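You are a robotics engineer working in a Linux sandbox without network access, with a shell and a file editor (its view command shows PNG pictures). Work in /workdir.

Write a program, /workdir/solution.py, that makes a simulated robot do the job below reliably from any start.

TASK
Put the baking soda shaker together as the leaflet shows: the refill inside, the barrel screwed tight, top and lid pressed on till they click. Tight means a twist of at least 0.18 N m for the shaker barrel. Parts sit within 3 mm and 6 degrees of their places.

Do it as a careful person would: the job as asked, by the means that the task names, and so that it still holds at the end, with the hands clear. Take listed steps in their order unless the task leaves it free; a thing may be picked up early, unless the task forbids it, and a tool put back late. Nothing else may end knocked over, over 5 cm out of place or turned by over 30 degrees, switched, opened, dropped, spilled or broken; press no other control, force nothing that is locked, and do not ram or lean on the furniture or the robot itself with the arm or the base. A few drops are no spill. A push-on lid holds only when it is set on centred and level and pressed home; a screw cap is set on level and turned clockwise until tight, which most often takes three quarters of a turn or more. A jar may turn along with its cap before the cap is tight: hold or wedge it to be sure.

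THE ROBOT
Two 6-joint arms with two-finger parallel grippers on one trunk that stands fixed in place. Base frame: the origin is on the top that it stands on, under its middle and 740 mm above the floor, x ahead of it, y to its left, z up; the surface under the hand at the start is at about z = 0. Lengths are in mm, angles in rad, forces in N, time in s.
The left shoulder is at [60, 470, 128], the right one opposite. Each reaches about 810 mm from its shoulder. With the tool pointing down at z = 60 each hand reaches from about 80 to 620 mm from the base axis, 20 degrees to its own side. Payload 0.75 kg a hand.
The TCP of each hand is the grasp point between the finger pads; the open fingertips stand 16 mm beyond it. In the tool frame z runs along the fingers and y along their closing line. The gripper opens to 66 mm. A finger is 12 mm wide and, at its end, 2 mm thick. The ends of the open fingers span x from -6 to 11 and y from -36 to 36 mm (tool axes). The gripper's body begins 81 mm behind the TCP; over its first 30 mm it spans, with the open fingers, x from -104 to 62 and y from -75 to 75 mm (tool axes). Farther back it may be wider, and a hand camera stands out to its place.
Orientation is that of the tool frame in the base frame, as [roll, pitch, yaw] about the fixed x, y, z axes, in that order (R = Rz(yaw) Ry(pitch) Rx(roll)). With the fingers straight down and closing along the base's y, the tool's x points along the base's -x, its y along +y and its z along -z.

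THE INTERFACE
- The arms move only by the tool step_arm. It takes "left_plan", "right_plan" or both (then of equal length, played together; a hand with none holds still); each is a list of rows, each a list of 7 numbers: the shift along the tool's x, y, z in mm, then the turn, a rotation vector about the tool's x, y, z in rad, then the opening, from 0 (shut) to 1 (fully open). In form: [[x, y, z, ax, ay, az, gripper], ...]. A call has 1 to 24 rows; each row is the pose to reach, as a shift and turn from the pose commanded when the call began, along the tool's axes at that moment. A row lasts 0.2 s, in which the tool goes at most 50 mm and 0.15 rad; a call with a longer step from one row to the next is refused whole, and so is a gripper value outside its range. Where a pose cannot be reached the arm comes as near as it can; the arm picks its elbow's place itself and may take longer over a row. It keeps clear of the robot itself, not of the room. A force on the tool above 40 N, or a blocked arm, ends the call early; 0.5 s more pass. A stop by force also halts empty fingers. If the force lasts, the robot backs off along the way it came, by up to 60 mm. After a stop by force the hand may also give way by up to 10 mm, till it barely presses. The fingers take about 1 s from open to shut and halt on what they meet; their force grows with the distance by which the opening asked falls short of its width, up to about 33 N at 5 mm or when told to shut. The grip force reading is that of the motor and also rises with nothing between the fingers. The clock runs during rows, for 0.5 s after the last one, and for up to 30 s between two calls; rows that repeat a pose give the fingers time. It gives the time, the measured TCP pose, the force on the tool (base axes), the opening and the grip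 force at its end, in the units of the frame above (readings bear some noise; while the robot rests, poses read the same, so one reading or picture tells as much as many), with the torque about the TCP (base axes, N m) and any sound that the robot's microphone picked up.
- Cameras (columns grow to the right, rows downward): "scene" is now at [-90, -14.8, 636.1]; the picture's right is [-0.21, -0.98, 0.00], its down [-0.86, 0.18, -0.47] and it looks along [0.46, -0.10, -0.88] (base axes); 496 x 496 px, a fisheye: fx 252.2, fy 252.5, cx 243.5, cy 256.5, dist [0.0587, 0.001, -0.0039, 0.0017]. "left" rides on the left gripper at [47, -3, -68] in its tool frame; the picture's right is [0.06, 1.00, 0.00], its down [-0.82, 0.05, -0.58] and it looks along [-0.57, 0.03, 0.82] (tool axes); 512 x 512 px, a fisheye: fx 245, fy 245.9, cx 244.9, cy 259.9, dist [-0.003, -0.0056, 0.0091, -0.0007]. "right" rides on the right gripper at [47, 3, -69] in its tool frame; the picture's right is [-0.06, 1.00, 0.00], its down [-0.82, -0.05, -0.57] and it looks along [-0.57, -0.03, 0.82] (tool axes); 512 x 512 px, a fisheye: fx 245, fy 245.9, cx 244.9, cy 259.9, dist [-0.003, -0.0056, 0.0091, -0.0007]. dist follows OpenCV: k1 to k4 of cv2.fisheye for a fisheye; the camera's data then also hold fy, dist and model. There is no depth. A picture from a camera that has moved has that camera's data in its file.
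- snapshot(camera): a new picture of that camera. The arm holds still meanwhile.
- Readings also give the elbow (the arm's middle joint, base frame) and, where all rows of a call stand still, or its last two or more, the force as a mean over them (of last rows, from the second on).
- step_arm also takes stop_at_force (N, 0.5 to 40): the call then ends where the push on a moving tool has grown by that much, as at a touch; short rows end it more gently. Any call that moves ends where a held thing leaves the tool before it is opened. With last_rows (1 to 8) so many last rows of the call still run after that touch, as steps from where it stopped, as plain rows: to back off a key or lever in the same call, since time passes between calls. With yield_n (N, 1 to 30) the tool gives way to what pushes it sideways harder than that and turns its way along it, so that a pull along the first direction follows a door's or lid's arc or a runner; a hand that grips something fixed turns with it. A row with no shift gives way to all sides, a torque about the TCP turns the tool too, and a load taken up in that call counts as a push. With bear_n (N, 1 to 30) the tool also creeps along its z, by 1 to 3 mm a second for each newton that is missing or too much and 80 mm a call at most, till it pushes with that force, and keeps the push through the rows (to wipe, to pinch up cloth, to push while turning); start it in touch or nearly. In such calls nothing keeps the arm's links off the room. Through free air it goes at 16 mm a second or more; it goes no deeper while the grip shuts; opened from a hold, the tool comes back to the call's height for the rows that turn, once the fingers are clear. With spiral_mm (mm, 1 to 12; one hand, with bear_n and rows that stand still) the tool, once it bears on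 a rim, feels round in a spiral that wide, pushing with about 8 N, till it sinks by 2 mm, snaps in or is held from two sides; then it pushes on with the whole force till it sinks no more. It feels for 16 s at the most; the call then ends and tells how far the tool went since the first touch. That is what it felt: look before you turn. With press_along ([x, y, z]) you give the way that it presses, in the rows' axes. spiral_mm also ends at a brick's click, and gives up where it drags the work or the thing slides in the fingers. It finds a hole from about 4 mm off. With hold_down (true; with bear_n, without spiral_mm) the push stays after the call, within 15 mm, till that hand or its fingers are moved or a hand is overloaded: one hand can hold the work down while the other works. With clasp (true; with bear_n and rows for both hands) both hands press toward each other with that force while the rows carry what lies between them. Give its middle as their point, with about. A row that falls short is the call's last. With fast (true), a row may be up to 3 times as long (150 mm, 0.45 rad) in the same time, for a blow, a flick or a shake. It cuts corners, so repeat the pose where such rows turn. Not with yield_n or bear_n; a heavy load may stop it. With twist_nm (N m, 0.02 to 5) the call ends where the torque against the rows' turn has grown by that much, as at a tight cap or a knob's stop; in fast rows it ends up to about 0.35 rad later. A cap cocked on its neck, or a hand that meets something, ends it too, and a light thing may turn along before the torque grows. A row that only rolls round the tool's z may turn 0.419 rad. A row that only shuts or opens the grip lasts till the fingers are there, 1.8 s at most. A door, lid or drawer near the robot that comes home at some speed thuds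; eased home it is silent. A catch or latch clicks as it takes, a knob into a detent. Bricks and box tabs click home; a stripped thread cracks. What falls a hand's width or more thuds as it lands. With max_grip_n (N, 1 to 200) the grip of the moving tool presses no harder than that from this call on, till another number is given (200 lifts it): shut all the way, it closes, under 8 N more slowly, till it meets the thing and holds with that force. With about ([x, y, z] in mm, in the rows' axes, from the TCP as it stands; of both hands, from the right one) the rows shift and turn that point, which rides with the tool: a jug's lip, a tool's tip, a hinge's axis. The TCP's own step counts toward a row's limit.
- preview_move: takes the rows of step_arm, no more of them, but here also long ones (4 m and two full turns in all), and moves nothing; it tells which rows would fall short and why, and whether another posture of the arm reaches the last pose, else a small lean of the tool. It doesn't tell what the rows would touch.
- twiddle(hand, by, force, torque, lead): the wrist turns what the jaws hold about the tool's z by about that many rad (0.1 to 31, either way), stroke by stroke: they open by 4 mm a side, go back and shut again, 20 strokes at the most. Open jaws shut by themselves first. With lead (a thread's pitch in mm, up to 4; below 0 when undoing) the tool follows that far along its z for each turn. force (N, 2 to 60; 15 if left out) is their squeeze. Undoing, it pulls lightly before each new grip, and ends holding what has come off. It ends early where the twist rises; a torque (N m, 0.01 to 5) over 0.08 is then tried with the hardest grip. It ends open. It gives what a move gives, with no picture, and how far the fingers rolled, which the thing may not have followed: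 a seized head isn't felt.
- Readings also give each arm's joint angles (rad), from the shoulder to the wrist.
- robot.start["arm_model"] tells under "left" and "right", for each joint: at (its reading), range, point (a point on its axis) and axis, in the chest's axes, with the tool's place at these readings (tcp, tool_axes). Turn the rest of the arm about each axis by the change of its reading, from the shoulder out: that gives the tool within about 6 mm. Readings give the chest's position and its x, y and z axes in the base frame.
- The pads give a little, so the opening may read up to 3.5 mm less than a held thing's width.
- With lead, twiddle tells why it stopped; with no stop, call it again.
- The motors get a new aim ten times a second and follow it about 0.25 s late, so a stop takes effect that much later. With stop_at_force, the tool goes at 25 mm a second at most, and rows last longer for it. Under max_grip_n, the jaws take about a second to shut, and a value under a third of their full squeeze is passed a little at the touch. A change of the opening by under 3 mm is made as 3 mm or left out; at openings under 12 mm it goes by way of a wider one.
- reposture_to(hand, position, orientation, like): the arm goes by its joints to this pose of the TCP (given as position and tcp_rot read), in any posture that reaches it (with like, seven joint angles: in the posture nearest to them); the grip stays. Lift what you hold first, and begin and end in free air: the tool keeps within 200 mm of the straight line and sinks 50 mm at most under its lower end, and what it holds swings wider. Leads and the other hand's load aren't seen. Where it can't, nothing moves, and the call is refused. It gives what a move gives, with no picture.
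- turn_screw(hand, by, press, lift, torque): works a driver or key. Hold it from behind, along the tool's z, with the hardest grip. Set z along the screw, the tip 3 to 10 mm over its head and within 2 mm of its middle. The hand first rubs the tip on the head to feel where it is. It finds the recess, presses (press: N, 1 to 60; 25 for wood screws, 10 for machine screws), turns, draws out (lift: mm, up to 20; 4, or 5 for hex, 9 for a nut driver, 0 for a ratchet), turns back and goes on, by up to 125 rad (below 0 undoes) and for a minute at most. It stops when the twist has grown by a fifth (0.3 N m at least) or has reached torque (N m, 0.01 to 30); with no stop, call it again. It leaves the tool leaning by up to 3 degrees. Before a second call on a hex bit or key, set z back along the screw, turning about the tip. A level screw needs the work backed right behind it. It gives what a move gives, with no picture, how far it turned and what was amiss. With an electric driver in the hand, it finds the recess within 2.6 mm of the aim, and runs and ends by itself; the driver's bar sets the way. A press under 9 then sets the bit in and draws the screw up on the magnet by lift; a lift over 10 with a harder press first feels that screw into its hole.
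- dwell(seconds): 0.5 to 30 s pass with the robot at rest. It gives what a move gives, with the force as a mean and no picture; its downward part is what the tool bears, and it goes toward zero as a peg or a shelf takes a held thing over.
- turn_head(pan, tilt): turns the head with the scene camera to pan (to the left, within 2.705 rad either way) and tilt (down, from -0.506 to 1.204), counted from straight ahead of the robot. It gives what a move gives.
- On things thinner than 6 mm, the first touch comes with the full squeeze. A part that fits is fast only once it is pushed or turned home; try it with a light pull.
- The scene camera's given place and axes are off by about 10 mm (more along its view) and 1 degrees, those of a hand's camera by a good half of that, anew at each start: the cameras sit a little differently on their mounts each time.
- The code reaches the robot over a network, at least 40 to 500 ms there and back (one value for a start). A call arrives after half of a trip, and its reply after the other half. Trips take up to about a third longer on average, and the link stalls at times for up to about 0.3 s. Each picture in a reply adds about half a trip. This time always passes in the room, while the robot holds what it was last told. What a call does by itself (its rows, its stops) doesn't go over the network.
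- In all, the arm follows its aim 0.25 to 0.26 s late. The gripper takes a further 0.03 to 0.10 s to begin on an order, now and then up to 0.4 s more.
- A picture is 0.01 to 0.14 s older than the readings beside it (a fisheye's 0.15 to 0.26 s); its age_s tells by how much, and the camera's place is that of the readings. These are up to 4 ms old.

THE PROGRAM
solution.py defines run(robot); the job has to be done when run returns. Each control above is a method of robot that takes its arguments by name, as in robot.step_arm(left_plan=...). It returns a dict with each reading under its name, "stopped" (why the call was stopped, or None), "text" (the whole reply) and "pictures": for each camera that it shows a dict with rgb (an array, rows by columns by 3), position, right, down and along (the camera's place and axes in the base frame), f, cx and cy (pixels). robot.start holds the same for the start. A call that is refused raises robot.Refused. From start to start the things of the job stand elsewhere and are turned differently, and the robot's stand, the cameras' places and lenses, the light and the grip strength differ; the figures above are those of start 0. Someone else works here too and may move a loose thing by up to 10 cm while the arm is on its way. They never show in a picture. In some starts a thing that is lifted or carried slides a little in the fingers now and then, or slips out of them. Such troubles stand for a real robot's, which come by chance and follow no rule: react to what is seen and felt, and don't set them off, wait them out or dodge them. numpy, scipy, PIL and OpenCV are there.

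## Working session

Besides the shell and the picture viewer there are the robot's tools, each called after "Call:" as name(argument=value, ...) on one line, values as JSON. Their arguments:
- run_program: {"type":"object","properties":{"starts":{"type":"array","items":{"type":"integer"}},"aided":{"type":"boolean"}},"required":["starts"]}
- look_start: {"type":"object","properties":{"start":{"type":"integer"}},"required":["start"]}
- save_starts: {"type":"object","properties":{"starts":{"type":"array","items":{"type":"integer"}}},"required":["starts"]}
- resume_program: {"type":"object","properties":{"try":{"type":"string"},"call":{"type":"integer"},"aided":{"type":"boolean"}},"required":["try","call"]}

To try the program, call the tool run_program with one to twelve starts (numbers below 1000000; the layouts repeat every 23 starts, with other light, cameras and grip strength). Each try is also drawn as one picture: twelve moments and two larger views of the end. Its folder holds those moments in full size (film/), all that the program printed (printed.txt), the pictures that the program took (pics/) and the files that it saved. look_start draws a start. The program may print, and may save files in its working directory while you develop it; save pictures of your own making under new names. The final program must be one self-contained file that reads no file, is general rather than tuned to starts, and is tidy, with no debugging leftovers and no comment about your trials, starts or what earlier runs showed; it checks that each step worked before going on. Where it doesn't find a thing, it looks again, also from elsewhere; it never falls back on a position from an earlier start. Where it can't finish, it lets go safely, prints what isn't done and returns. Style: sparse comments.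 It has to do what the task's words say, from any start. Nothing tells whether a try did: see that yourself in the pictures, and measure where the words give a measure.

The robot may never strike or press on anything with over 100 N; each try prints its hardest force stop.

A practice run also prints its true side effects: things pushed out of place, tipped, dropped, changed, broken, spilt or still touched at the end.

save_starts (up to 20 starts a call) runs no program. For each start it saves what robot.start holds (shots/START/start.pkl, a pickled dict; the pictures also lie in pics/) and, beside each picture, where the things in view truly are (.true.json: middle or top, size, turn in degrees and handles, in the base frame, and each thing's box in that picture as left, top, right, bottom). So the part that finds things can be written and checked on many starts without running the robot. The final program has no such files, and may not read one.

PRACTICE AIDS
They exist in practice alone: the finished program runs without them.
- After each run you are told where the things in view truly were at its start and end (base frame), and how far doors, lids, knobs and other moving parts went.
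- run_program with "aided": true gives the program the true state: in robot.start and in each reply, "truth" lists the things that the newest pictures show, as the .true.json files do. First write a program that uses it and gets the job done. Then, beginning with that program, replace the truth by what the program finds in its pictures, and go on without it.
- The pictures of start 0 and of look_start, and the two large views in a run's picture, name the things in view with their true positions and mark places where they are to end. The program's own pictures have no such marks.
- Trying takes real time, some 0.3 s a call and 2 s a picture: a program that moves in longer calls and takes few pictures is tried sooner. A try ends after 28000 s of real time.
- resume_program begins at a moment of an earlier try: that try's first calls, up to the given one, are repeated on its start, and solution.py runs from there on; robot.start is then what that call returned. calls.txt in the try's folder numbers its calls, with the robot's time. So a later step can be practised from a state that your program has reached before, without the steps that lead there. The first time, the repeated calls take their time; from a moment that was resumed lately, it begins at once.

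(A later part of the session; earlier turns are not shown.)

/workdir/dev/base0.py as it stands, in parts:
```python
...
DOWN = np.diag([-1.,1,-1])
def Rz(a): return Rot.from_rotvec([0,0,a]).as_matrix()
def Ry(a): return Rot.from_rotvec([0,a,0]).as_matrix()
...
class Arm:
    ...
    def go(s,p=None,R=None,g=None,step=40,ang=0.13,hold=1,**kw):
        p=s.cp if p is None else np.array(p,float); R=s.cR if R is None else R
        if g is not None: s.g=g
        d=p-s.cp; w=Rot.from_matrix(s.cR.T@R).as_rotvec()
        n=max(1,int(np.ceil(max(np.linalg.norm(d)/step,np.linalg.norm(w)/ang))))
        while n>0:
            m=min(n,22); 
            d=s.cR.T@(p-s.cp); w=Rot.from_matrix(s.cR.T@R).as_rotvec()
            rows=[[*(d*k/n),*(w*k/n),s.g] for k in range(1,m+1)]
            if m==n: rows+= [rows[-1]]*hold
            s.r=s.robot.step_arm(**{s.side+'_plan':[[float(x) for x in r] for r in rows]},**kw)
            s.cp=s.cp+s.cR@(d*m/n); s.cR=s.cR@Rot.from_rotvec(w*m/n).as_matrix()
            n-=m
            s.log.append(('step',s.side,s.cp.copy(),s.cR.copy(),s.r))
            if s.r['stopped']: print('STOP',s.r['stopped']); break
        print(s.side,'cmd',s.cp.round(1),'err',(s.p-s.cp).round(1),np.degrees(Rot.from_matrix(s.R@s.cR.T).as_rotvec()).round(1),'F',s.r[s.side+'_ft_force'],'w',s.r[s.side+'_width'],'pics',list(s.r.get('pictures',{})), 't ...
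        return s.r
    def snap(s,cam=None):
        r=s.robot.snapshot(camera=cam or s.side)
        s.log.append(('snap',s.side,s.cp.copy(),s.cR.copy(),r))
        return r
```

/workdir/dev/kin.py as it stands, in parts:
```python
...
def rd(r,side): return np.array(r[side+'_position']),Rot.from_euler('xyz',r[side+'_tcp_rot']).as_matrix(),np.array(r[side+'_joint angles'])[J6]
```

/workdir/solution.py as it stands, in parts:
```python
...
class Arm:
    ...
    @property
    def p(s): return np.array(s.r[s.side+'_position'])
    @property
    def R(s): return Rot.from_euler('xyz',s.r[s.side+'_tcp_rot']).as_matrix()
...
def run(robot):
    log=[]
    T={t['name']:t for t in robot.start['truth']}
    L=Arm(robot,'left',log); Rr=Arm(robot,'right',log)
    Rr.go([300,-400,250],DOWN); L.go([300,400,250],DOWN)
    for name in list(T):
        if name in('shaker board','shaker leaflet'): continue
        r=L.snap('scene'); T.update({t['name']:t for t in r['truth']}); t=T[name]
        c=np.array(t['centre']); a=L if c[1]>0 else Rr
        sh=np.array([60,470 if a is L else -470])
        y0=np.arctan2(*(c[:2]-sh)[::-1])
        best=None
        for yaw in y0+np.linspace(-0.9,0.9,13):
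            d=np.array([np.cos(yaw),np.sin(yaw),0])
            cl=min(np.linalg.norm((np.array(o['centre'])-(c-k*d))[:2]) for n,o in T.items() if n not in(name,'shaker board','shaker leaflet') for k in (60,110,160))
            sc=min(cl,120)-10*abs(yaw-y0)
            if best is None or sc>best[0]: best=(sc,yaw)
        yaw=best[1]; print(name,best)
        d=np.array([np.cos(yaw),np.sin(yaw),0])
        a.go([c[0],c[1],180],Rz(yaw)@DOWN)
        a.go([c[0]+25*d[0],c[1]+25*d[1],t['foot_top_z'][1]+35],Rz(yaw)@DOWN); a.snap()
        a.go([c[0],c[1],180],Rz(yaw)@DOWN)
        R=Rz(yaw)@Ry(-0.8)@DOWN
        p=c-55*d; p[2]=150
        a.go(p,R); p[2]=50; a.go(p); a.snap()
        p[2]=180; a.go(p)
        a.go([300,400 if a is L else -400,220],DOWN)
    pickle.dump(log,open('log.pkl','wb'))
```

View /tmp/a.png

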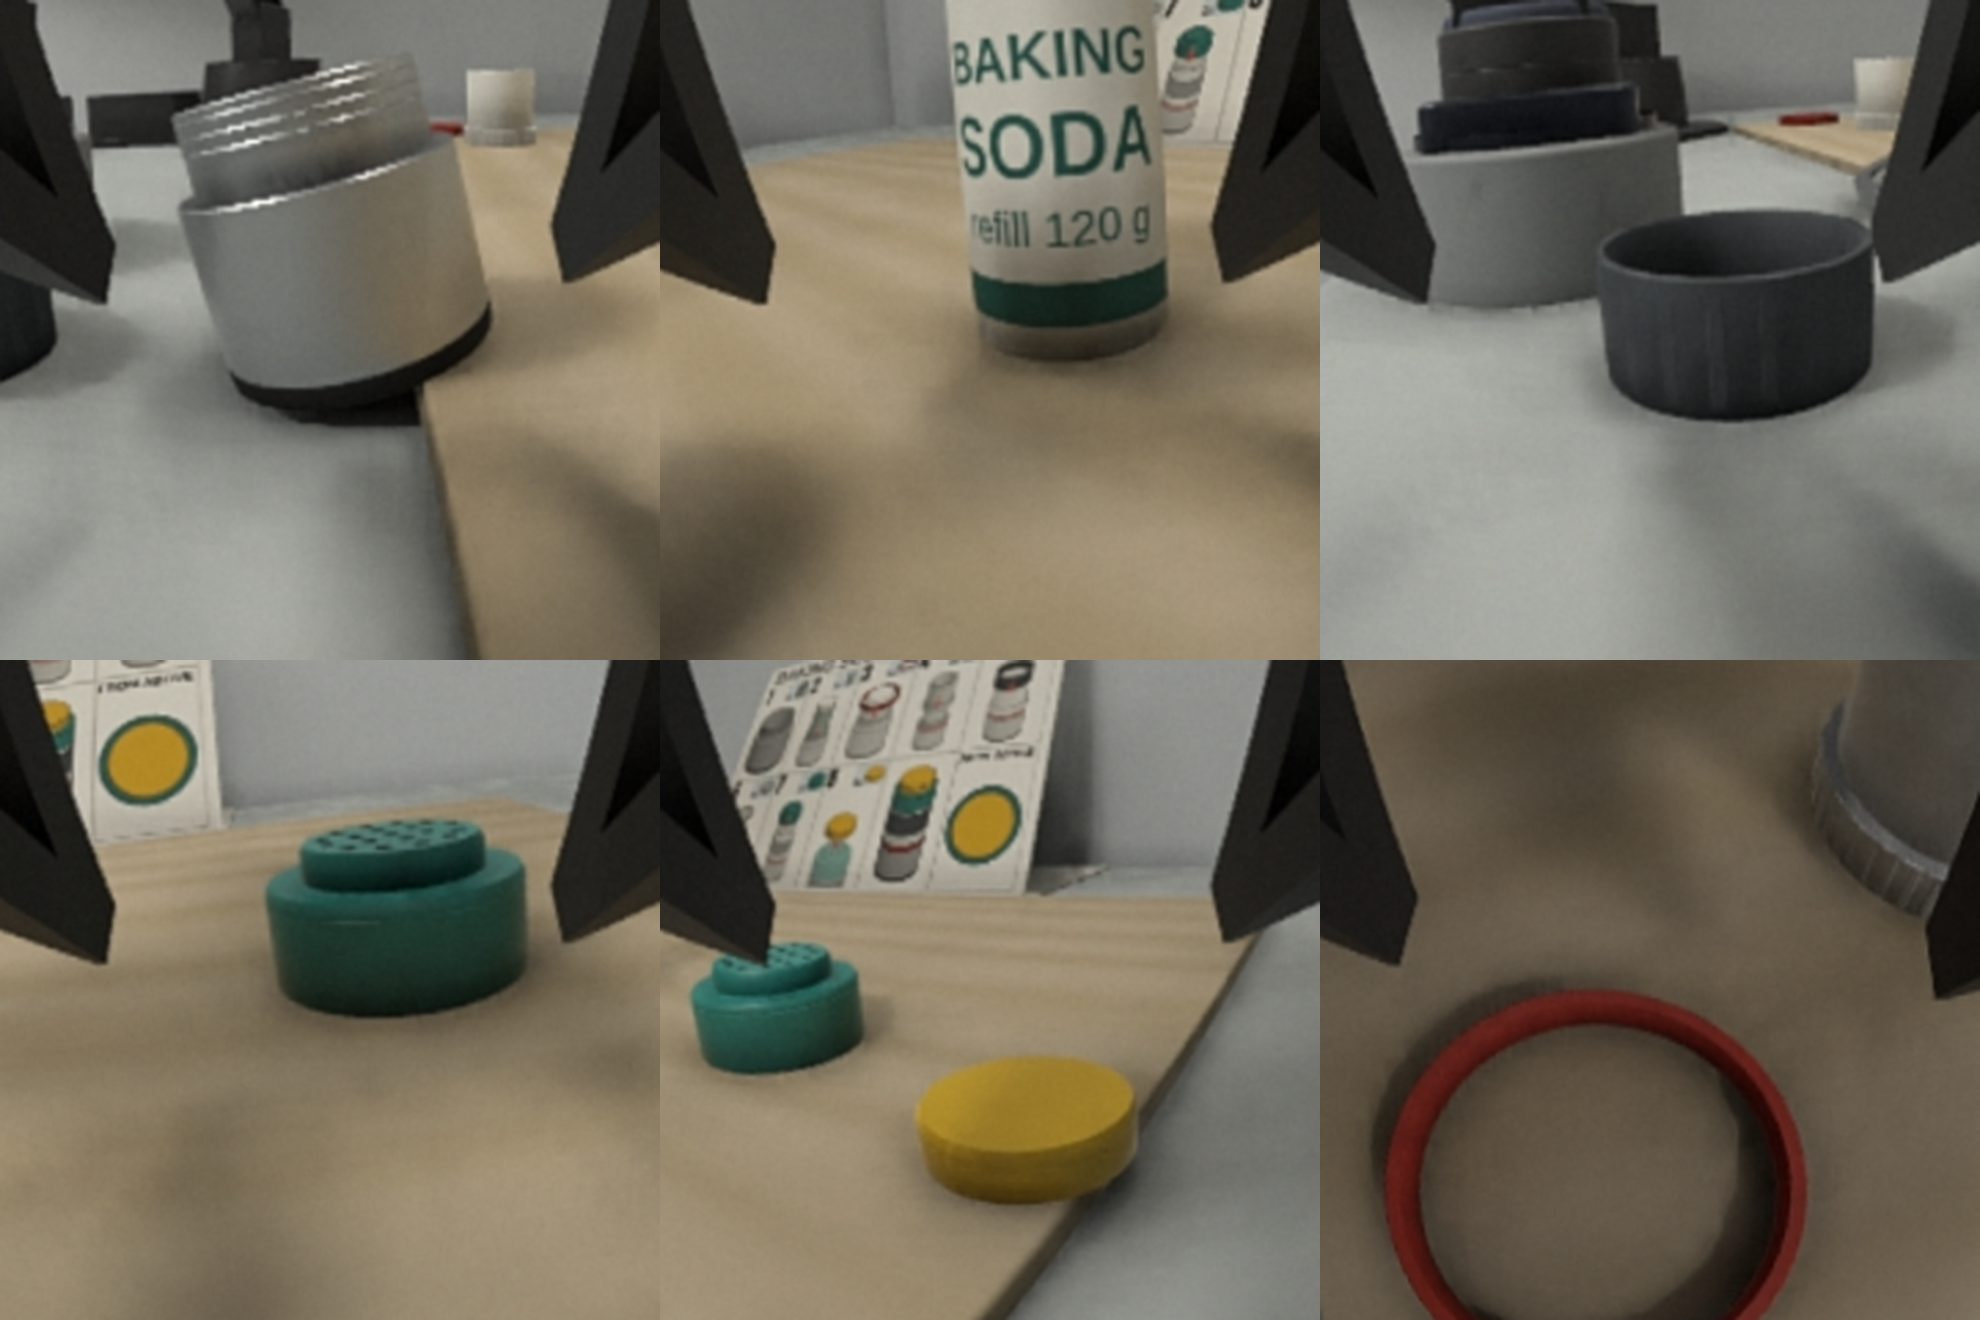

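```bash
cd /workdir
cat > dev/vis0.py <<'EOF'
import numpy as np, cv2, json
from scipy.spatial.transform import Rotation as Rot
from scipy.ndimage import map_coordinates
def rv(w): return Rot.from_rotvec(w).as_matrix()
def lg(R): return Rot.from_matrix(R).as_rotvec()
def unit(v): return v/np.linalg.norm(v,axis=-1,keepdims=True)
class View:
    def __init__(s,pic):
        s.rgb=pic['rgb']; s.f=np.array([pic['f'],pic['fy']]); s.c=np.array([pic['cx'],pic['cy']]); s.k=np.array(pic['dist'])
        s.p=np.array(pic['position'],float); s.R=Rot.from_matrix(np.array([pic['right'],pic['down'],pic['along']]).T).as_matrix()
        s.img=cv2.GaussianBlur(s.rgb.astype(np.float32),(0,0),0.7)
    def px(s,X):
        X=(X-s.p)@s.R
        r=np.hypot(X[...,0],X[...,1])+1e-9; t=np.arctan2(r,X[...,2]); t2=t*t; k=s.k
        d=t*(1+t2*(k[0]+t2*(k[1]+t2*(k[2]+t2*k[3]))))/r
        return s.c+s.f*X[...,:2]*d[...,None]
    def ray(s,uv):
        m=(np.asarray(uv,float)-s.c)/s.f; d=np.linalg.norm(m,axis=-1)+1e-9; t=d.copy(); k=s.k
        for _ in range(8):
            t2=t*t; t=d/(1+t2*(k[0]+t2*(k[1]+t2*(k[2]+t2*k[3]))))
        return np.concatenate([m*(np.sin(t)/d)[...,None],np.cos(t)[...,None]],-1)@s.R.T
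    def at(s,uv,img=None):
        img=s.img if img is None else img
        sh=uv.shape[:-1]; m=uv.reshape(-1,2).astype(np.float32); n=len(m); pad=(-n)%256
        m=np.concatenate([m,np.zeros((pad,2),np.float32)]).reshape(-1,256,2)
        o=cv2.remap(img,m,None,cv2.INTER_LINEAR,borderMode=cv2.BORDER_REPLICATE)
        return o.reshape((-1,)+img.shape[2:])[:n].reshape(sh+img.shape[2:])
def load(path):
    d=json.load(open(path+'.json')); d['rgb']=cv2.imread(path+'.png')[...,::-1].copy(); return d
# tubes: r_in, r_out, z0, z1 ; rings: r, z
PARTS={
 'cup':dict(tubes=[(0,29.5,0,5),(23.5,29.5,0,38),(23.5,25.5,38,58)],rings=[(29.5,0),(29.5,3),(29.5,38),(25.5,58),(23.5,58)]),
 'refill':dict(tubes=[(0,21.5,0,82)],rings=[(21.5,0),(21.5,82),(21.5,5),(21.5,13)]),
 'seal':dict(tubes=[(26.5,29.5,0,8)],rings=[(29.5,0),(29.5,8),(26.5,0),(26.5,8)]),
 'barrel':dict(tubes=[(26.5,29.5,0,12),(23.5,26.5,12,58)],rings=[(29.5,0),(29.5,12),(26.5,58),(23.5,58)]),
 'band':dict(tubes=[(27.5,30,0,28)],rings=[(30,0),(30,28),(27.5,0),(27.5,28)]),
 'sieve':dict(tubes=[(0,22,0,2),(20.5,22,0,13),(20.5,26.5,13,15)],rings=[(22,0),(26.5,13),(26.5,15),(20.5,15)]),
 'top':dict(tubes=[(0,30,0,23),(0,22,23,31)],rings=[(30,0),(30,23),(22,23),(22,31)]),
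 'lid':dict(tubes=[(0,25,0,12.5)],rings=[(25,0),(25,12.5)]),
}
NAMES={'shaker cup':'cup','baking soda refill':'refill','shaker seal':'seal','grip band':'band','lump sieve':'sieve','shaker barrel':'barrel','sprinkler top':'top','shaker lid':'lid','shaker board':'board','shaker leaflet':'leaflet'}
def hidden(X,eye,tubes,c,a,eps=0.15):
    P=X-c; D=eye-X; z=P@a; dz=D@a; dz=np.where(abs(dz)<1e-6,1e-6,dz)
    P=P-z[:,None]*a; D=D-dz[:,None]*a
    A=(D*D).sum(1)+1e-12; B=(P*D).sum(1); C=(P*P).sum(1); out=np.zeros(len(X),bool)
    for ri,ro,z0,z1 in tubes:
        t0=(z0+eps-z)/dz; t1=(z1-eps-z)/dz
        lo=np.maximum(np.minimum(t0,t1),0); hi=np.minimum(np.maximum(t0,t1),1)
        f=lambda t:A*t*t+2*B*t+C
        out|=(hi>lo)&(f(np.clip(-B/A,lo,hi))<(ro-eps)**2)&(np.maximum(f(lo),f(hi))>(ri+eps)**2*(ri>0))
    return out
def outline(m,c,a,eye,n=90):
    e=eye-c; u=e-(e@a)*a; d=np.linalg.norm(u); u=u/d; v=np.cross(a,u)
    th=(np.arange(n)+.5)*2*np.pi/n; rad=np.cos(th)[:,None]*u+np.sin(th)[:,None]*v; tan=np.cross(a,rad)
    X=[];T=[];I=[];O=[]
    for i,(r,z) in enumerate(m['rings']):
        X.append(c+z*a+r*rad); T.append(tan); I.append(np.full(n,i)); O.append(rad)
    for j,(ri,r,z0,z1) in enumerate(m['tubes']):
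        if d>r*1.02 and z1-z0>5.5:
            zs=np.arange(z0+1.5,z1-1,2.0)
            for sg in(1,-1):
                w=u*r/d+sg*v*np.sqrt(1-(r/d)**2)
                X.append(c+zs[:,None]*a+r*w); T.append(np.tile(sg*a,(len(zs),1))); I.append(np.full(len(zs),100+j)); O.append(np.tile(w,(len(zs),1)))
    X,T,I,O=map(np.concatenate,(X,T,I,O))
    k=~hidden(X,eye,m['tubes'],c,a)
    return X[k],T[k],I[k],O[k]
def draw(v,items,scale=4,box=None,n=60):
    pts=[v.px(outline(m,c,a,v.p,n)[0]) for m,c,a in items]; P=np.concatenate(pts)
    if box is None:
        mid=(P.min(0)+P.max(0))/2; h=int((P.max(0)-P.min(0)).max()/2+12); box=(int(mid[0])-h,int(mid[1])-h,2*h)
    x0,y0,w=box; S=scale if scale>20 else w*scale; k=S/w
    M=np.array([[k,0,(0.5-x0)*k-0.5],[0,k,(0.5-y0)*k-0.5]])
    im=cv2.warpAffine(v.rgb,M,(S,S),flags=cv2.INTER_CUBIC)
    im=(255*(im/255.)**0.7).astype(np.uint8)
    for p,col in zip(pts,[(255,0,255),(0,255,0),(0,255,255),(255,128,0)]*4):
        for q in p@M[:,:2].T+M[:,2]: cv2.circle(im,(int(q[0]*16),int(q[1]*16)),20,col,-1,cv2.LINE_AA,4)
    return im
def grid(ims,path,cols=3):
    S=ims[0].shape[0]; rows=(len(ims)+cols-1)//cols; M=np.zeros((rows*S,cols*S,3),np.uint8)
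    for i,im in enumerate(ims): M[i//cols*S:(i//cols+1)*S,i%cols*S:(i%cols+1)*S]=im
    cv2.imwrite(path,M[...,::-1])
def normals(v,X,T):
    uv=v.px(X); t=unit(v.px(X+0.05*T)-uv); return uv,np.stack([t[:,1],-t[:,0]],1)
def strength(v,uv,n,offs):
    P=uv[:,None]+offs[None,:,None]*n[:,None]; t=np.stack([-n[:,1],n[:,0]],1)[:,None]
    g=0; m=0
    for s in(-1,0,1):
        a=v.at(P+s*t+0.5*n[:,None]); b=v.at(P+s*t-0.5*n[:,None]); g=g+a-b; m=m+a+b
    return np.linalg.norm(g,axis=-1)/(m.mean(-1)/2+60)
def edges(v,uv,n,rng,soft):
    offs=np.arange(-rng-1,rng+1.01,0.5); G=strength(v,uv,n,offs)
    pk=(G[:,1:-1]>=G[:,:-2])&(G[:,1:-1]>G[:,2:])
    sc=np.where(pk,np.sqrt(np.minimum(G[:,1:-1],0.25))*np.exp(-0.5*(offs[1:-1]/soft)**2),0)
    k=sc.argmax(1)+1; i=np.arange(len(k)); a,b,c=G[i,k-1],G[i,k],G[i,k+1]
    d=offs[k]+0.25*(a-c)/np.minimum(a-2*b+c,-1e-9)
    return np.where(sc.max(1)>0,d,0),np.where(sc.max(1)>0,b,0)
def grad(v,X,n):
    return np.stack([((v.px(X+0.01*e)-v.px(X-0.01*e))*n).sum(1)/0.02 for e in np.eye(3)],1)
def coarse(v,m,c,a,rng=30,depth=(0,)):
    gx=cv2.Sobel(v.img,cv2.CV_32F,1,0,ksize=3)/8; gy=cv2.Sobel(v.img,cv2.CV_32F,0,1,ksize=3)/8
    L=cv2.GaussianBlur(v.img.mean(2),(0,0),1.5)+20
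    maps=[cv2.GaussianBlur(np.minimum(np.linalg.norm(gx*np.cos(t)+gy*np.sin(t),axis=2)/L,0.12),(0,0),1.0) for t in np.arange(8)*np.pi/8]
    maps=np.array(maps); maps=maps-0.7*np.roll(maps,4,0); maps=np.pad(maps,((0,0),(300,300),(300,300)))
    best=None
    for dd in depth:
        mid=c+a*m['tubes'][-1][3]/2; c1=c+unit(mid-v.p)*dd
        X,T,I,O=outline(m,c1,a,v.p,60); uv,n=normals(v,X,T)
        o=np.round(np.arctan2(n[:,1],n[:,0])/(np.pi/8)).astype(int)%8; q=np.round(uv).astype(int)+300
        S=sum(maps[k,y-rng:y+rng+1,x-rng:x+rng+1] for k,(x,y) in zip(o,q))/len(q)
        j=np.unravel_index(S.argmax(),S.shape)
        if best is None or S[j]>best[0]:
            m1=mid+c1-c; r0=unit(m1-v.p); r1=v.ray(v.px(m1)+[j[1]-rng,j[0]-rng]); Q=rv(np.cross(r0,r1))
            best=(S[j],v.p+Q@(c1-v.p),Q@a)
    return best
def fit(v,m,c,a,sched=(4,4,3,3,2,2,1.5,1.5,1,1),wt=0.0):
    a0=a.copy()
    for soft in sched:
        X,T,I,O=outline(m,c,a,v.p); uv,n=normals(v,X,T)
        d,g=edges(v,uv,n,int(2*soft+1),soft)
        w=np.clip(g/0.06,0,1)/(1+(d/(0.5*soft))**2)
        G=grad(v,X,n); b1=unit(np.cross(a,[1,0.3,0])); B=np.array([b1,np.cross(a,b1)])
        J=np.hstack([G,np.cross(X-c,G)@B.T]); H=J.T@(J*w[:,None]); b=J.T@(w*d)
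        H[3:,3:]+=np.eye(2)*(wt+30); b[3:]+=wt*(B@np.cross(a,a0))
        x=np.linalg.solve(H+1e-3*np.eye(5),b); c=c+x[:3]; a=rv(x[3:]@B)@a
    return c,a,dict(d=d,g=g,I=I,w=w,G=G,O=O,X=X,J=J,cov=np.linalg.inv(H))
EOF
cat > /tmp/a3.py <<'EOF'
import sys; sys.path.insert(0,'/workdir/dev')
from vis0 import *
import pickle
np.set_printoptions(suppress=True,linewidth=200,precision=1)
log=pickle.load(open('runs/003_start19/log.pkl','rb'))
sn=[l for l in log if l[0]=='snap']
ims=[]
for l,name in zip(sn,['cup','refill','seal','band','sieve','barrel','top','lid']):
    r=l[4]; v=View(r['pictures'][l[1]]); t=[t for t in r['truth'] if NAMES[t['name']]==name][0]
    c0=np.array([*t['centre'][:2],t['foot_top_z'][0]]); a=np.array([0,0,1.]); m=PARTS[name]
    s,c,a=coarse(v,m,c0,a,40,np.arange(-16,17,4))
    c,a,info=fit(v,m,c,a)
    print(name,round(s,3),c-c0,np.degrees(a[:2]),{int(i):(round(np.median(info['d'][info['I']==i]),2),round(float(np.median(info['g'][info['I']==i])),2)) for i in np.unique(info['I'])})
    ims.append(draw(v,[(m,c,a)],500))
grid(ims,'/tmp/a.png',4)
EOF
python3 /tmp/a3.py | sed 's/np.float64//g'
```

```text
cup 0.068 [ 12.2  10.6 -13.7] [-1.5 -3. ] {0: ((0.2), 0.08), 1: ((-0.13), 0.09), 2: ((-0.45), 0.25), 3: ((-0.22), 0.2), 4: ((0.34), 0.55), 101: ((0.29), 0.25), 102: ((-1.42), 0.18)}
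refill 0.079 [  9.7  12.7 -15.2] [ 0.5 -3. ] {0: ((0.24), 0.17), 1: ((0.46), 0.13), 2: ((-0.11), 0.17), 3: ((-0.37), 0.18), 100: ((-0.4), 0.15)}
seal 0.092 [  2.3   5.1 -11.7] [ 1.4 -3.6] {0: ((0.07), 0.26), 1: ((0.39), 0.22), 2: ((-0.42), 0.27), 3: ((-0.24), 0.16), 100: ((-0.02), 0.18)}
band 0.086 [ 11.2  -3.9 -11. ] [-3.8  0.6] {0: ((-0.15), 0.24), 1: ((0.47), 0.25), 2: ((-0.28), 0.31), 3: ((-0.48), 0.31), 100: ((-0.11), 0.23)}
sieve 0.056 [11.2 -4.7 -9.9] [2.  0.9] {1: ((-0.07), 0.21), 2: ((-0.3), 0.15), 3: ((1.62), 0.13)}
barrel 0.072 [  4.4  11.9 -11.6] [ 2.  -3.2] {0: ((0.47), 0.23), 1: ((-0.54), 0.21), 2: ((-0.06), 0.16), 3: ((0.29), 0.2), 100: ((-0.07), 0.18), 101: ((-0.39), 0.15)}
top 0.012 [ 15.3 -25.2  -1. ] [-4.6 12.1] {0: ((-0.12), 0.01), 1: ((-0.12), 0.01), 2: ((0.42), 0.01), 3: ((-0.06), 0.01), 100: ((0.2), 0.06), 101: ((-0.69), 0.06)}
lid 0.083 [ 17.1   6.  -18.1] [-12.7  -2.2] {0: ((0.12), 0.12), 1: ((-0.02), 0.16), 100: ((0.35), 0.13)}
```

View /tmp/a.png

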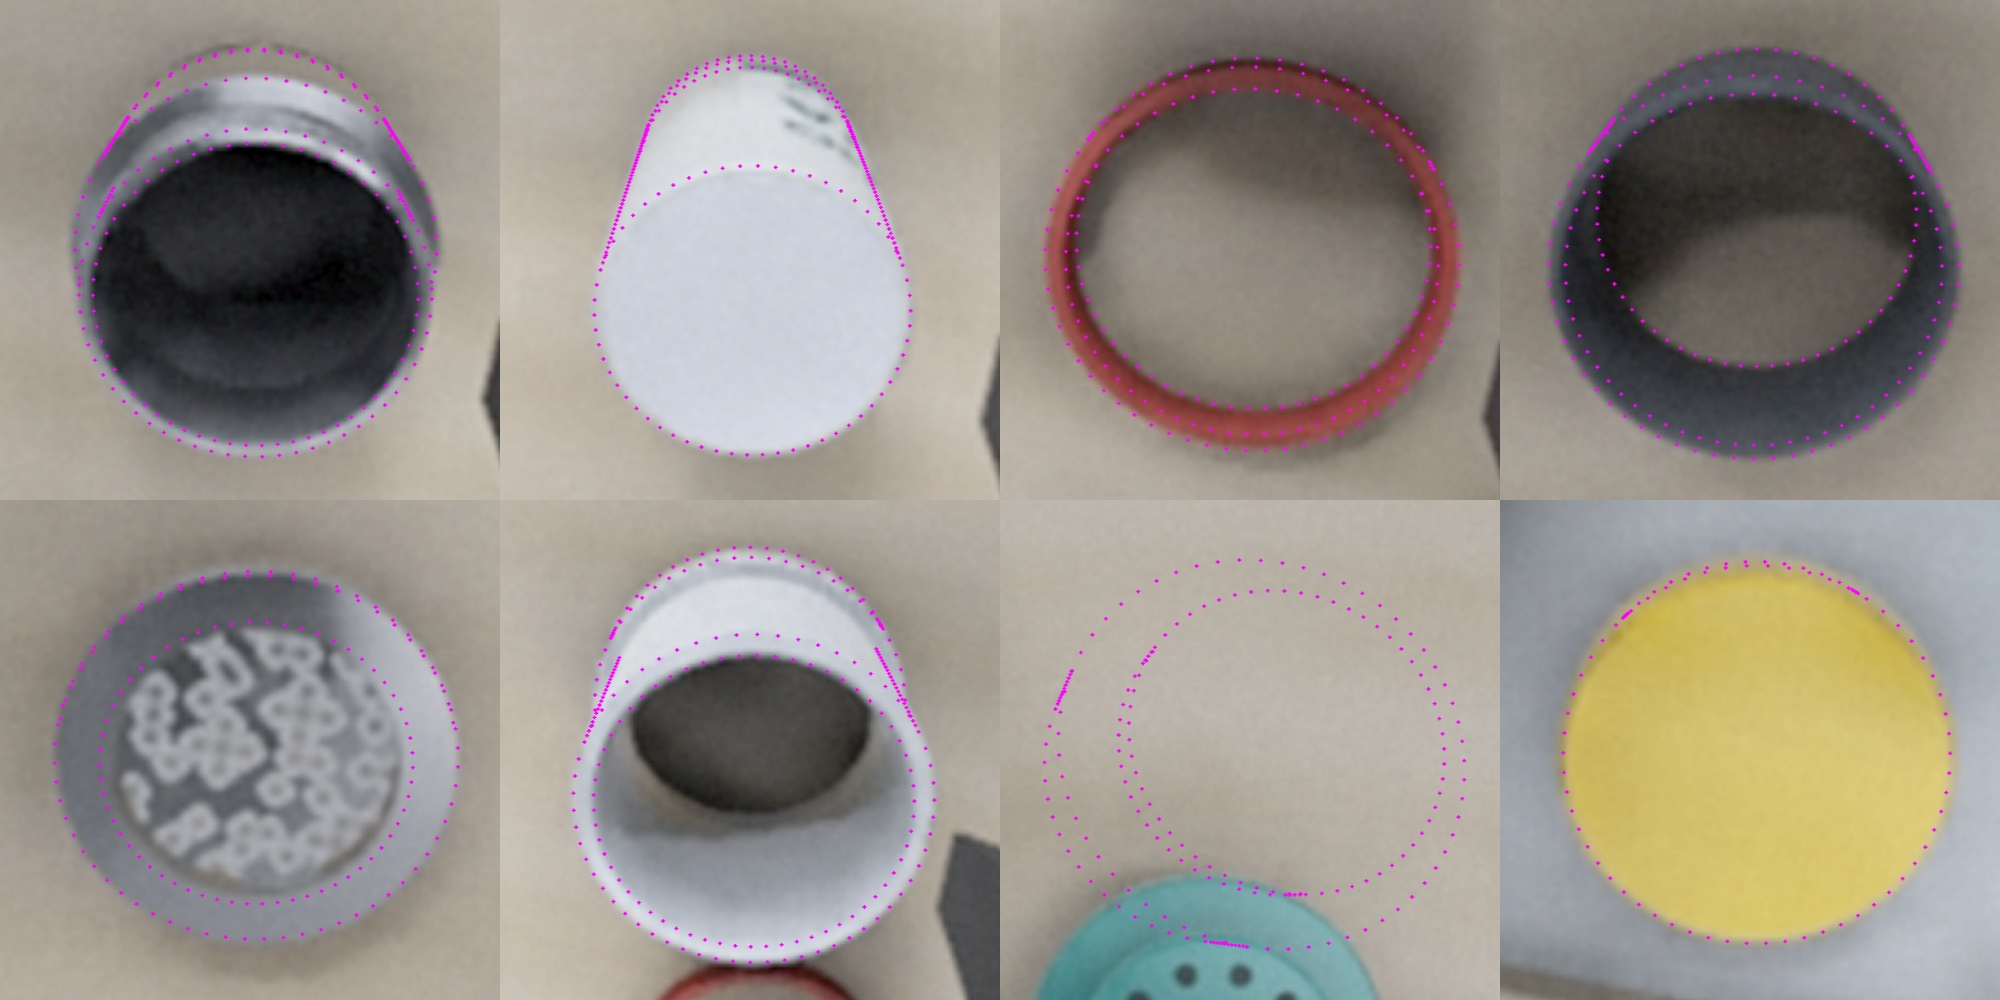

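```bash
cd /workdir; python3 -c "
import pickle
log=pickle.load(open('runs/003_start19/log.pkl','rb'))
print([(l[4].get('time_s'),[t['centre'] for t in l[4].get('truth',[]) if t['name']=='sprinkler top']) for l in log[24:33]])
"
python3 - <<'EOF'
s=open('/workdir/dev/base0.py').read()
s=s.replace("if s.r['stopped']: print('STOP',s.r['stopped']); break","if s.r['stopped'] or 'out of reach' in s.r['text']:\n                print('STOP',s.r['stopped'],[l for l in s.r['text'].split('\\n') if 'reach' in l]); s.cp,s.cR=s.p,s.R; break")
s=s.replace("        print(s.side,'cmd'","        if 0: print(s.side,'cmd'")
open('/workdir/dev/base0.py','w').write(s)
EOF
cat > dev/e4.py <<'EOF'
def run(robot):
    log=[]
    T={t['name']:t for t in robot.start['truth']}
    L=Arm(robot,'left',log); Rr=Arm(robot,'right',log)
    Rr.go([400,-250,120],DOWN); L.go([400,250,120],DOWN)
    for a in (L,Rr):
        for g in (1,0.75,0.5,0.25,0):
            a.go(g=g,hold=5); a.snap()
        a.go(g=1,hold=5); a.go([300,400 if a is L else -400,220],DOWN)
    for name,yaw in (('shaker barrel',-1.5),('lump sieve',1.3)):
        c=np.array(T[name]['centre']); a=L if c[1]>0 else Rr
        d=np.array([np.cos(yaw),np.sin(yaw),0])
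        R=Rz(yaw)@Ry(-0.8)@DOWN
        p=c-50*d; p[2]=170
        a.go(p,R); p[2]=110; a.go(p); a.snap(); p[2]=55 if a is L else 42; a.go(p); a.snap()
        p[2]=180; a.go(p)
        a.go([300,400 if a is L else -400,220],DOWN)
    c=np.array(T['shaker cup']['centre'])
    L.go([c[0],c[1],170],Rz(-1.0)@DOWN)
    for i in range(6):
        L.go([c[0],c[1],125]); L.snap(); L.go([c[0],c[1],100]); L.snap()
    for dx,dy in ((8,0),(0,0),(-8,0),(0,0),(0,8),(0,0),(0,-8),(0,0)):
        L.go([c[0]+dx,c[1]+dy,100]); L.snap()
    for yaw in (-2,-1.5,-0.5,0,0.5):
        L.go([c[0],c[1],110],Rz(yaw)@DOWN); L.snap()
    pickle.dump(log,open('log.pkl','wb'))
EOF
cat dev/base0.py dev/e4.py > solution.py
```

```text
[(33.4, [[298.0, -173.0, 25.0]]), (35.0, [[287.0, -167.0, 25.0]]), (None, [[226.0, -136.0, 25.0]]), (36.9, [[213.0, -129.0, 25.0]]), (39.4, [[213.0, -129.0, 25.0]]), (41.2, [[213.0, -129.0, 25.0]]), (None, [[213.0, -129.0, 25.0]]), (43.3, [[213.0, -129.0, 25.0]]), (45.4, [[213.0, -129.0, 25.0]])]
```

Call:
run_program(starts=[10], aided=true)

```text
start 10: the program ran to its end; ended at 93 s after 91 calls; force stops 0; side effects: none; picture: runs/006_start10/film.png
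truly, at the start (base frame, mm): shaker cup middle [276.0, -10.0, 38.0], turned -45.0 degrees; baking soda refill middle [168.0, -16.0, 50.0], turned 135.0 degrees; shaker seal middle [312.0, 119.0, 13.0], turned -85.0 degrees; grip band middle [175.0, -325.0, 23.0], turned 161.0 degrees; lump sieve middle [248.0, -146.0, 17.0], turned -109.0 degrees; shaker barrel middle [213.0, 206.0, 38.0], turned -101.0 degrees; sprinkler top middle [155.0, -100.0, 23.0], turned 116.0 degrees; shaker lid middle [317.0, -387.0, 15.0], turned -105.0 degrees; shaker board middle [368.0, -62.0, 5.0], turned -90.0 degrees; shaker leaflet middle [683.0, -85.0, 133.0], turned -91.0 degrees
truly, at the end (base frame, mm): shaker cup middle [276.0, -10.0, 38.0], turned -45.0 degrees; baking soda refill middle [168.0, -16.0, 50.0], turned 135.0 degrees; shaker seal middle [312.0, 119.0, 13.0], turned -85.0 degrees; grip band middle [175.0, -325.0, 23.0], turned 161.0 degrees; lump sieve middle [248.0, -146.0, 17.0], turned -109.0 degrees; shaker barrel middle [213.0, 206.0, 38.0], turned -101.0 degrees; sprinkler top middle [155.0, -100.0, 23.0], turned 116.0 degrees; shaker lid middle [317.0, -387.0, 15.0], turned -105.0 degrees; shaker board middle [368.0, -62.0, 5.0], turned -90.0 degrees; shaker leaflet middle [683.0, -85.0, 133.0], turned -91.0 degrees
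```

```bash
cd /workdir; cat runs/006_start10/printed.txt; python3 - <<'EOF'
import pickle,numpy as np
from PIL import Image
log=pickle.load(open('runs/006_start10/log.pkl','rb'))
sn=[l[4]['pictures'][l[1]]['rgb'] for l in log if l[0]=='snap']
g=lambda a:Image.fromarray((255*(a/255.)**0.5).astype(np.uint8))
M=Image.new('RGB',(2000,1400))
M.paste(g(sn[0]).crop((6,170,506,470)).resize((1000,600),Image.LANCZOS),(0,0))
M.paste(g(sn[4]).crop((6,170,506,470)).resize((1000,600),Image.LANCZOS),(1000,0))
for i,k in enumerate((11,13)):
    M.paste(g(sn[k]).crop((130,120,380,320)).rotate(180).resize((1000,800),Image.LANCZOS),(i*1000,600))
M.save('/tmp/a.png')
EOF
```

```text
(no output)
```

View /tmp/a.png

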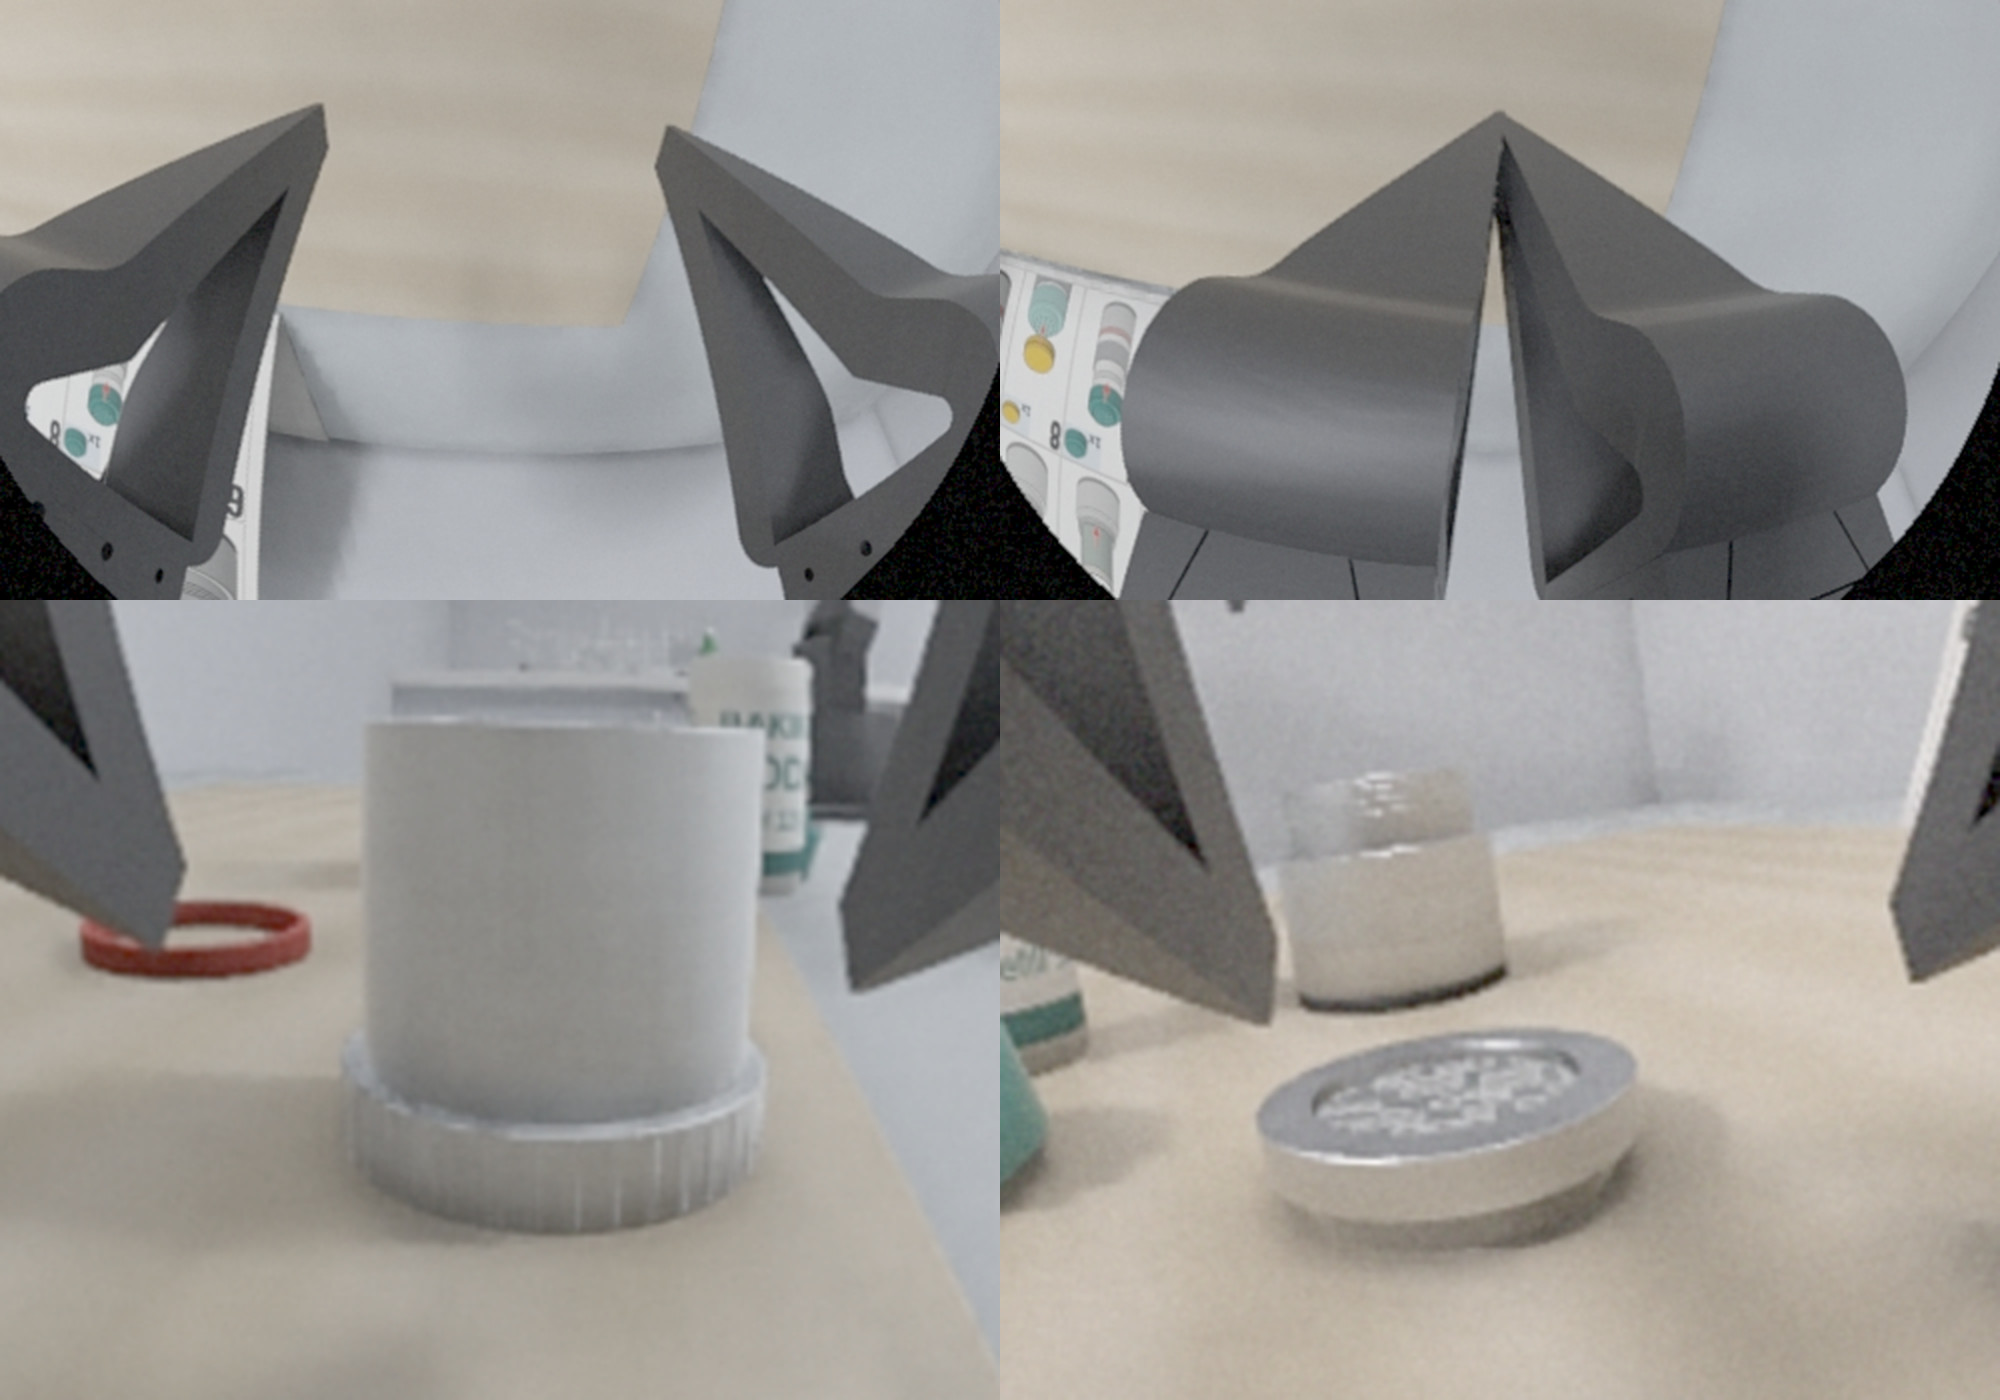

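```bash
cd /workdir; cat > dev/calfing.py <<'EOF'
import sys; sys.path.insert(0,'/workdir/dev')
from vis0 import *
from kin import rd
import pickle,glob
np.set_printoptions(suppress=True,linewidth=200,precision=2)
def toolview(pic,r,side):
    v=View(pic); p,R,q=rd(r,side); v.p=R.T@(v.p-p); v.R=R.T@v.R; return v
log=pickle.load(open('runs/006_start10/log.pkl','rb'))
cams=[]
for side in('left','right'):
    L=[(toolview(l[4]['pictures'][side],log[i-1][4],side),log[i-1][4][side+'_width']) for i,l in enumerate(log) if l[0]=='snap' and l[1]==side][:4]
    cams.append((side,L)); print([w for v,w in L])
for f in sorted(glob.glob('shots/*/start.pkl')):
    st=pickle.load(open(f,'rb'))
    for side in('left','right'): cams.append((side,[(toolview(st['pictures'][side],st,side),st[side+'_width'])]))
for side in('left','right'):
    P=np.array([c[1][0][0].p for c in cams if c[0]==side]); W=np.array([lg(c[1][0][0].R) for c in cams if c[0]==side]); print(side,P.mean(0),P.std(0),np.degrees(W.mean(0)),np.degrees(W.std(0)))
# lines: endpoints (x, y beyond half opening, z)
E=np.array([[[-6,0,15],[-19,1,-50]],[[5.5,0,16],[-5,0,16]],[[7,2,15],[25,22,-30]]],float)
v=cams[0][1][0][0]
def hit(uv,y): d=v.ray(uv); return v.p+d*(y-v.p[1])/d[1]
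def tri(a,b,off):
    d1=v.ray(a);d2=v.ray(b); s=np.linalg.lstsq(np.c_[d1*[1,-1,1],-d2],(v.p-v.p*[1,-1,1]),rcond=None)[0]; return v.p+d2*s[1]
for a,b in (((166.5,222),(340,233)),((169.5,243.5),(334.5,253)),((117,437.5),(377,437.5)),((26,284),(476,304))):
    print(hit(a,-33),hit(b,33),tri(a,b,0))
pickle.dump(cams,open('/tmp/cams.pkl','wb'))
EOF
python3 dev/calfing.py
```

```text
[66.0, 50.0, 33.0, 16.0]
[66.0, 50.0, 33.0, 16.0]
left [ 46.95  -2.85 -68.1 ] [0.56 0.69 0.29] [-28.09 -26.46  83.62] [0.07 0.08 0.06]
right [ 47.04   2.81 -68.98] [0.73 0.79 0.21] [-26.91 -28.53  90.19] [0.07 0.07 0.05]
[  0.05 -33.    24.86] [11.12 33.    2.08] [ 36.2    8.87 -46.61]
[-11.36 -33.    25.63] [ 3.05 33.    1.89] [ 34.04   8.63 -47.14]
[-22.86 -33.   -56.22] [ -8.99  33.   -58.2 ] [ 27.49  10.47 -64.48]
[ 27.47 -33.   -48.74] [ 30.17  33.   -51.99] [ 40.22  12.46 -61.39]
```

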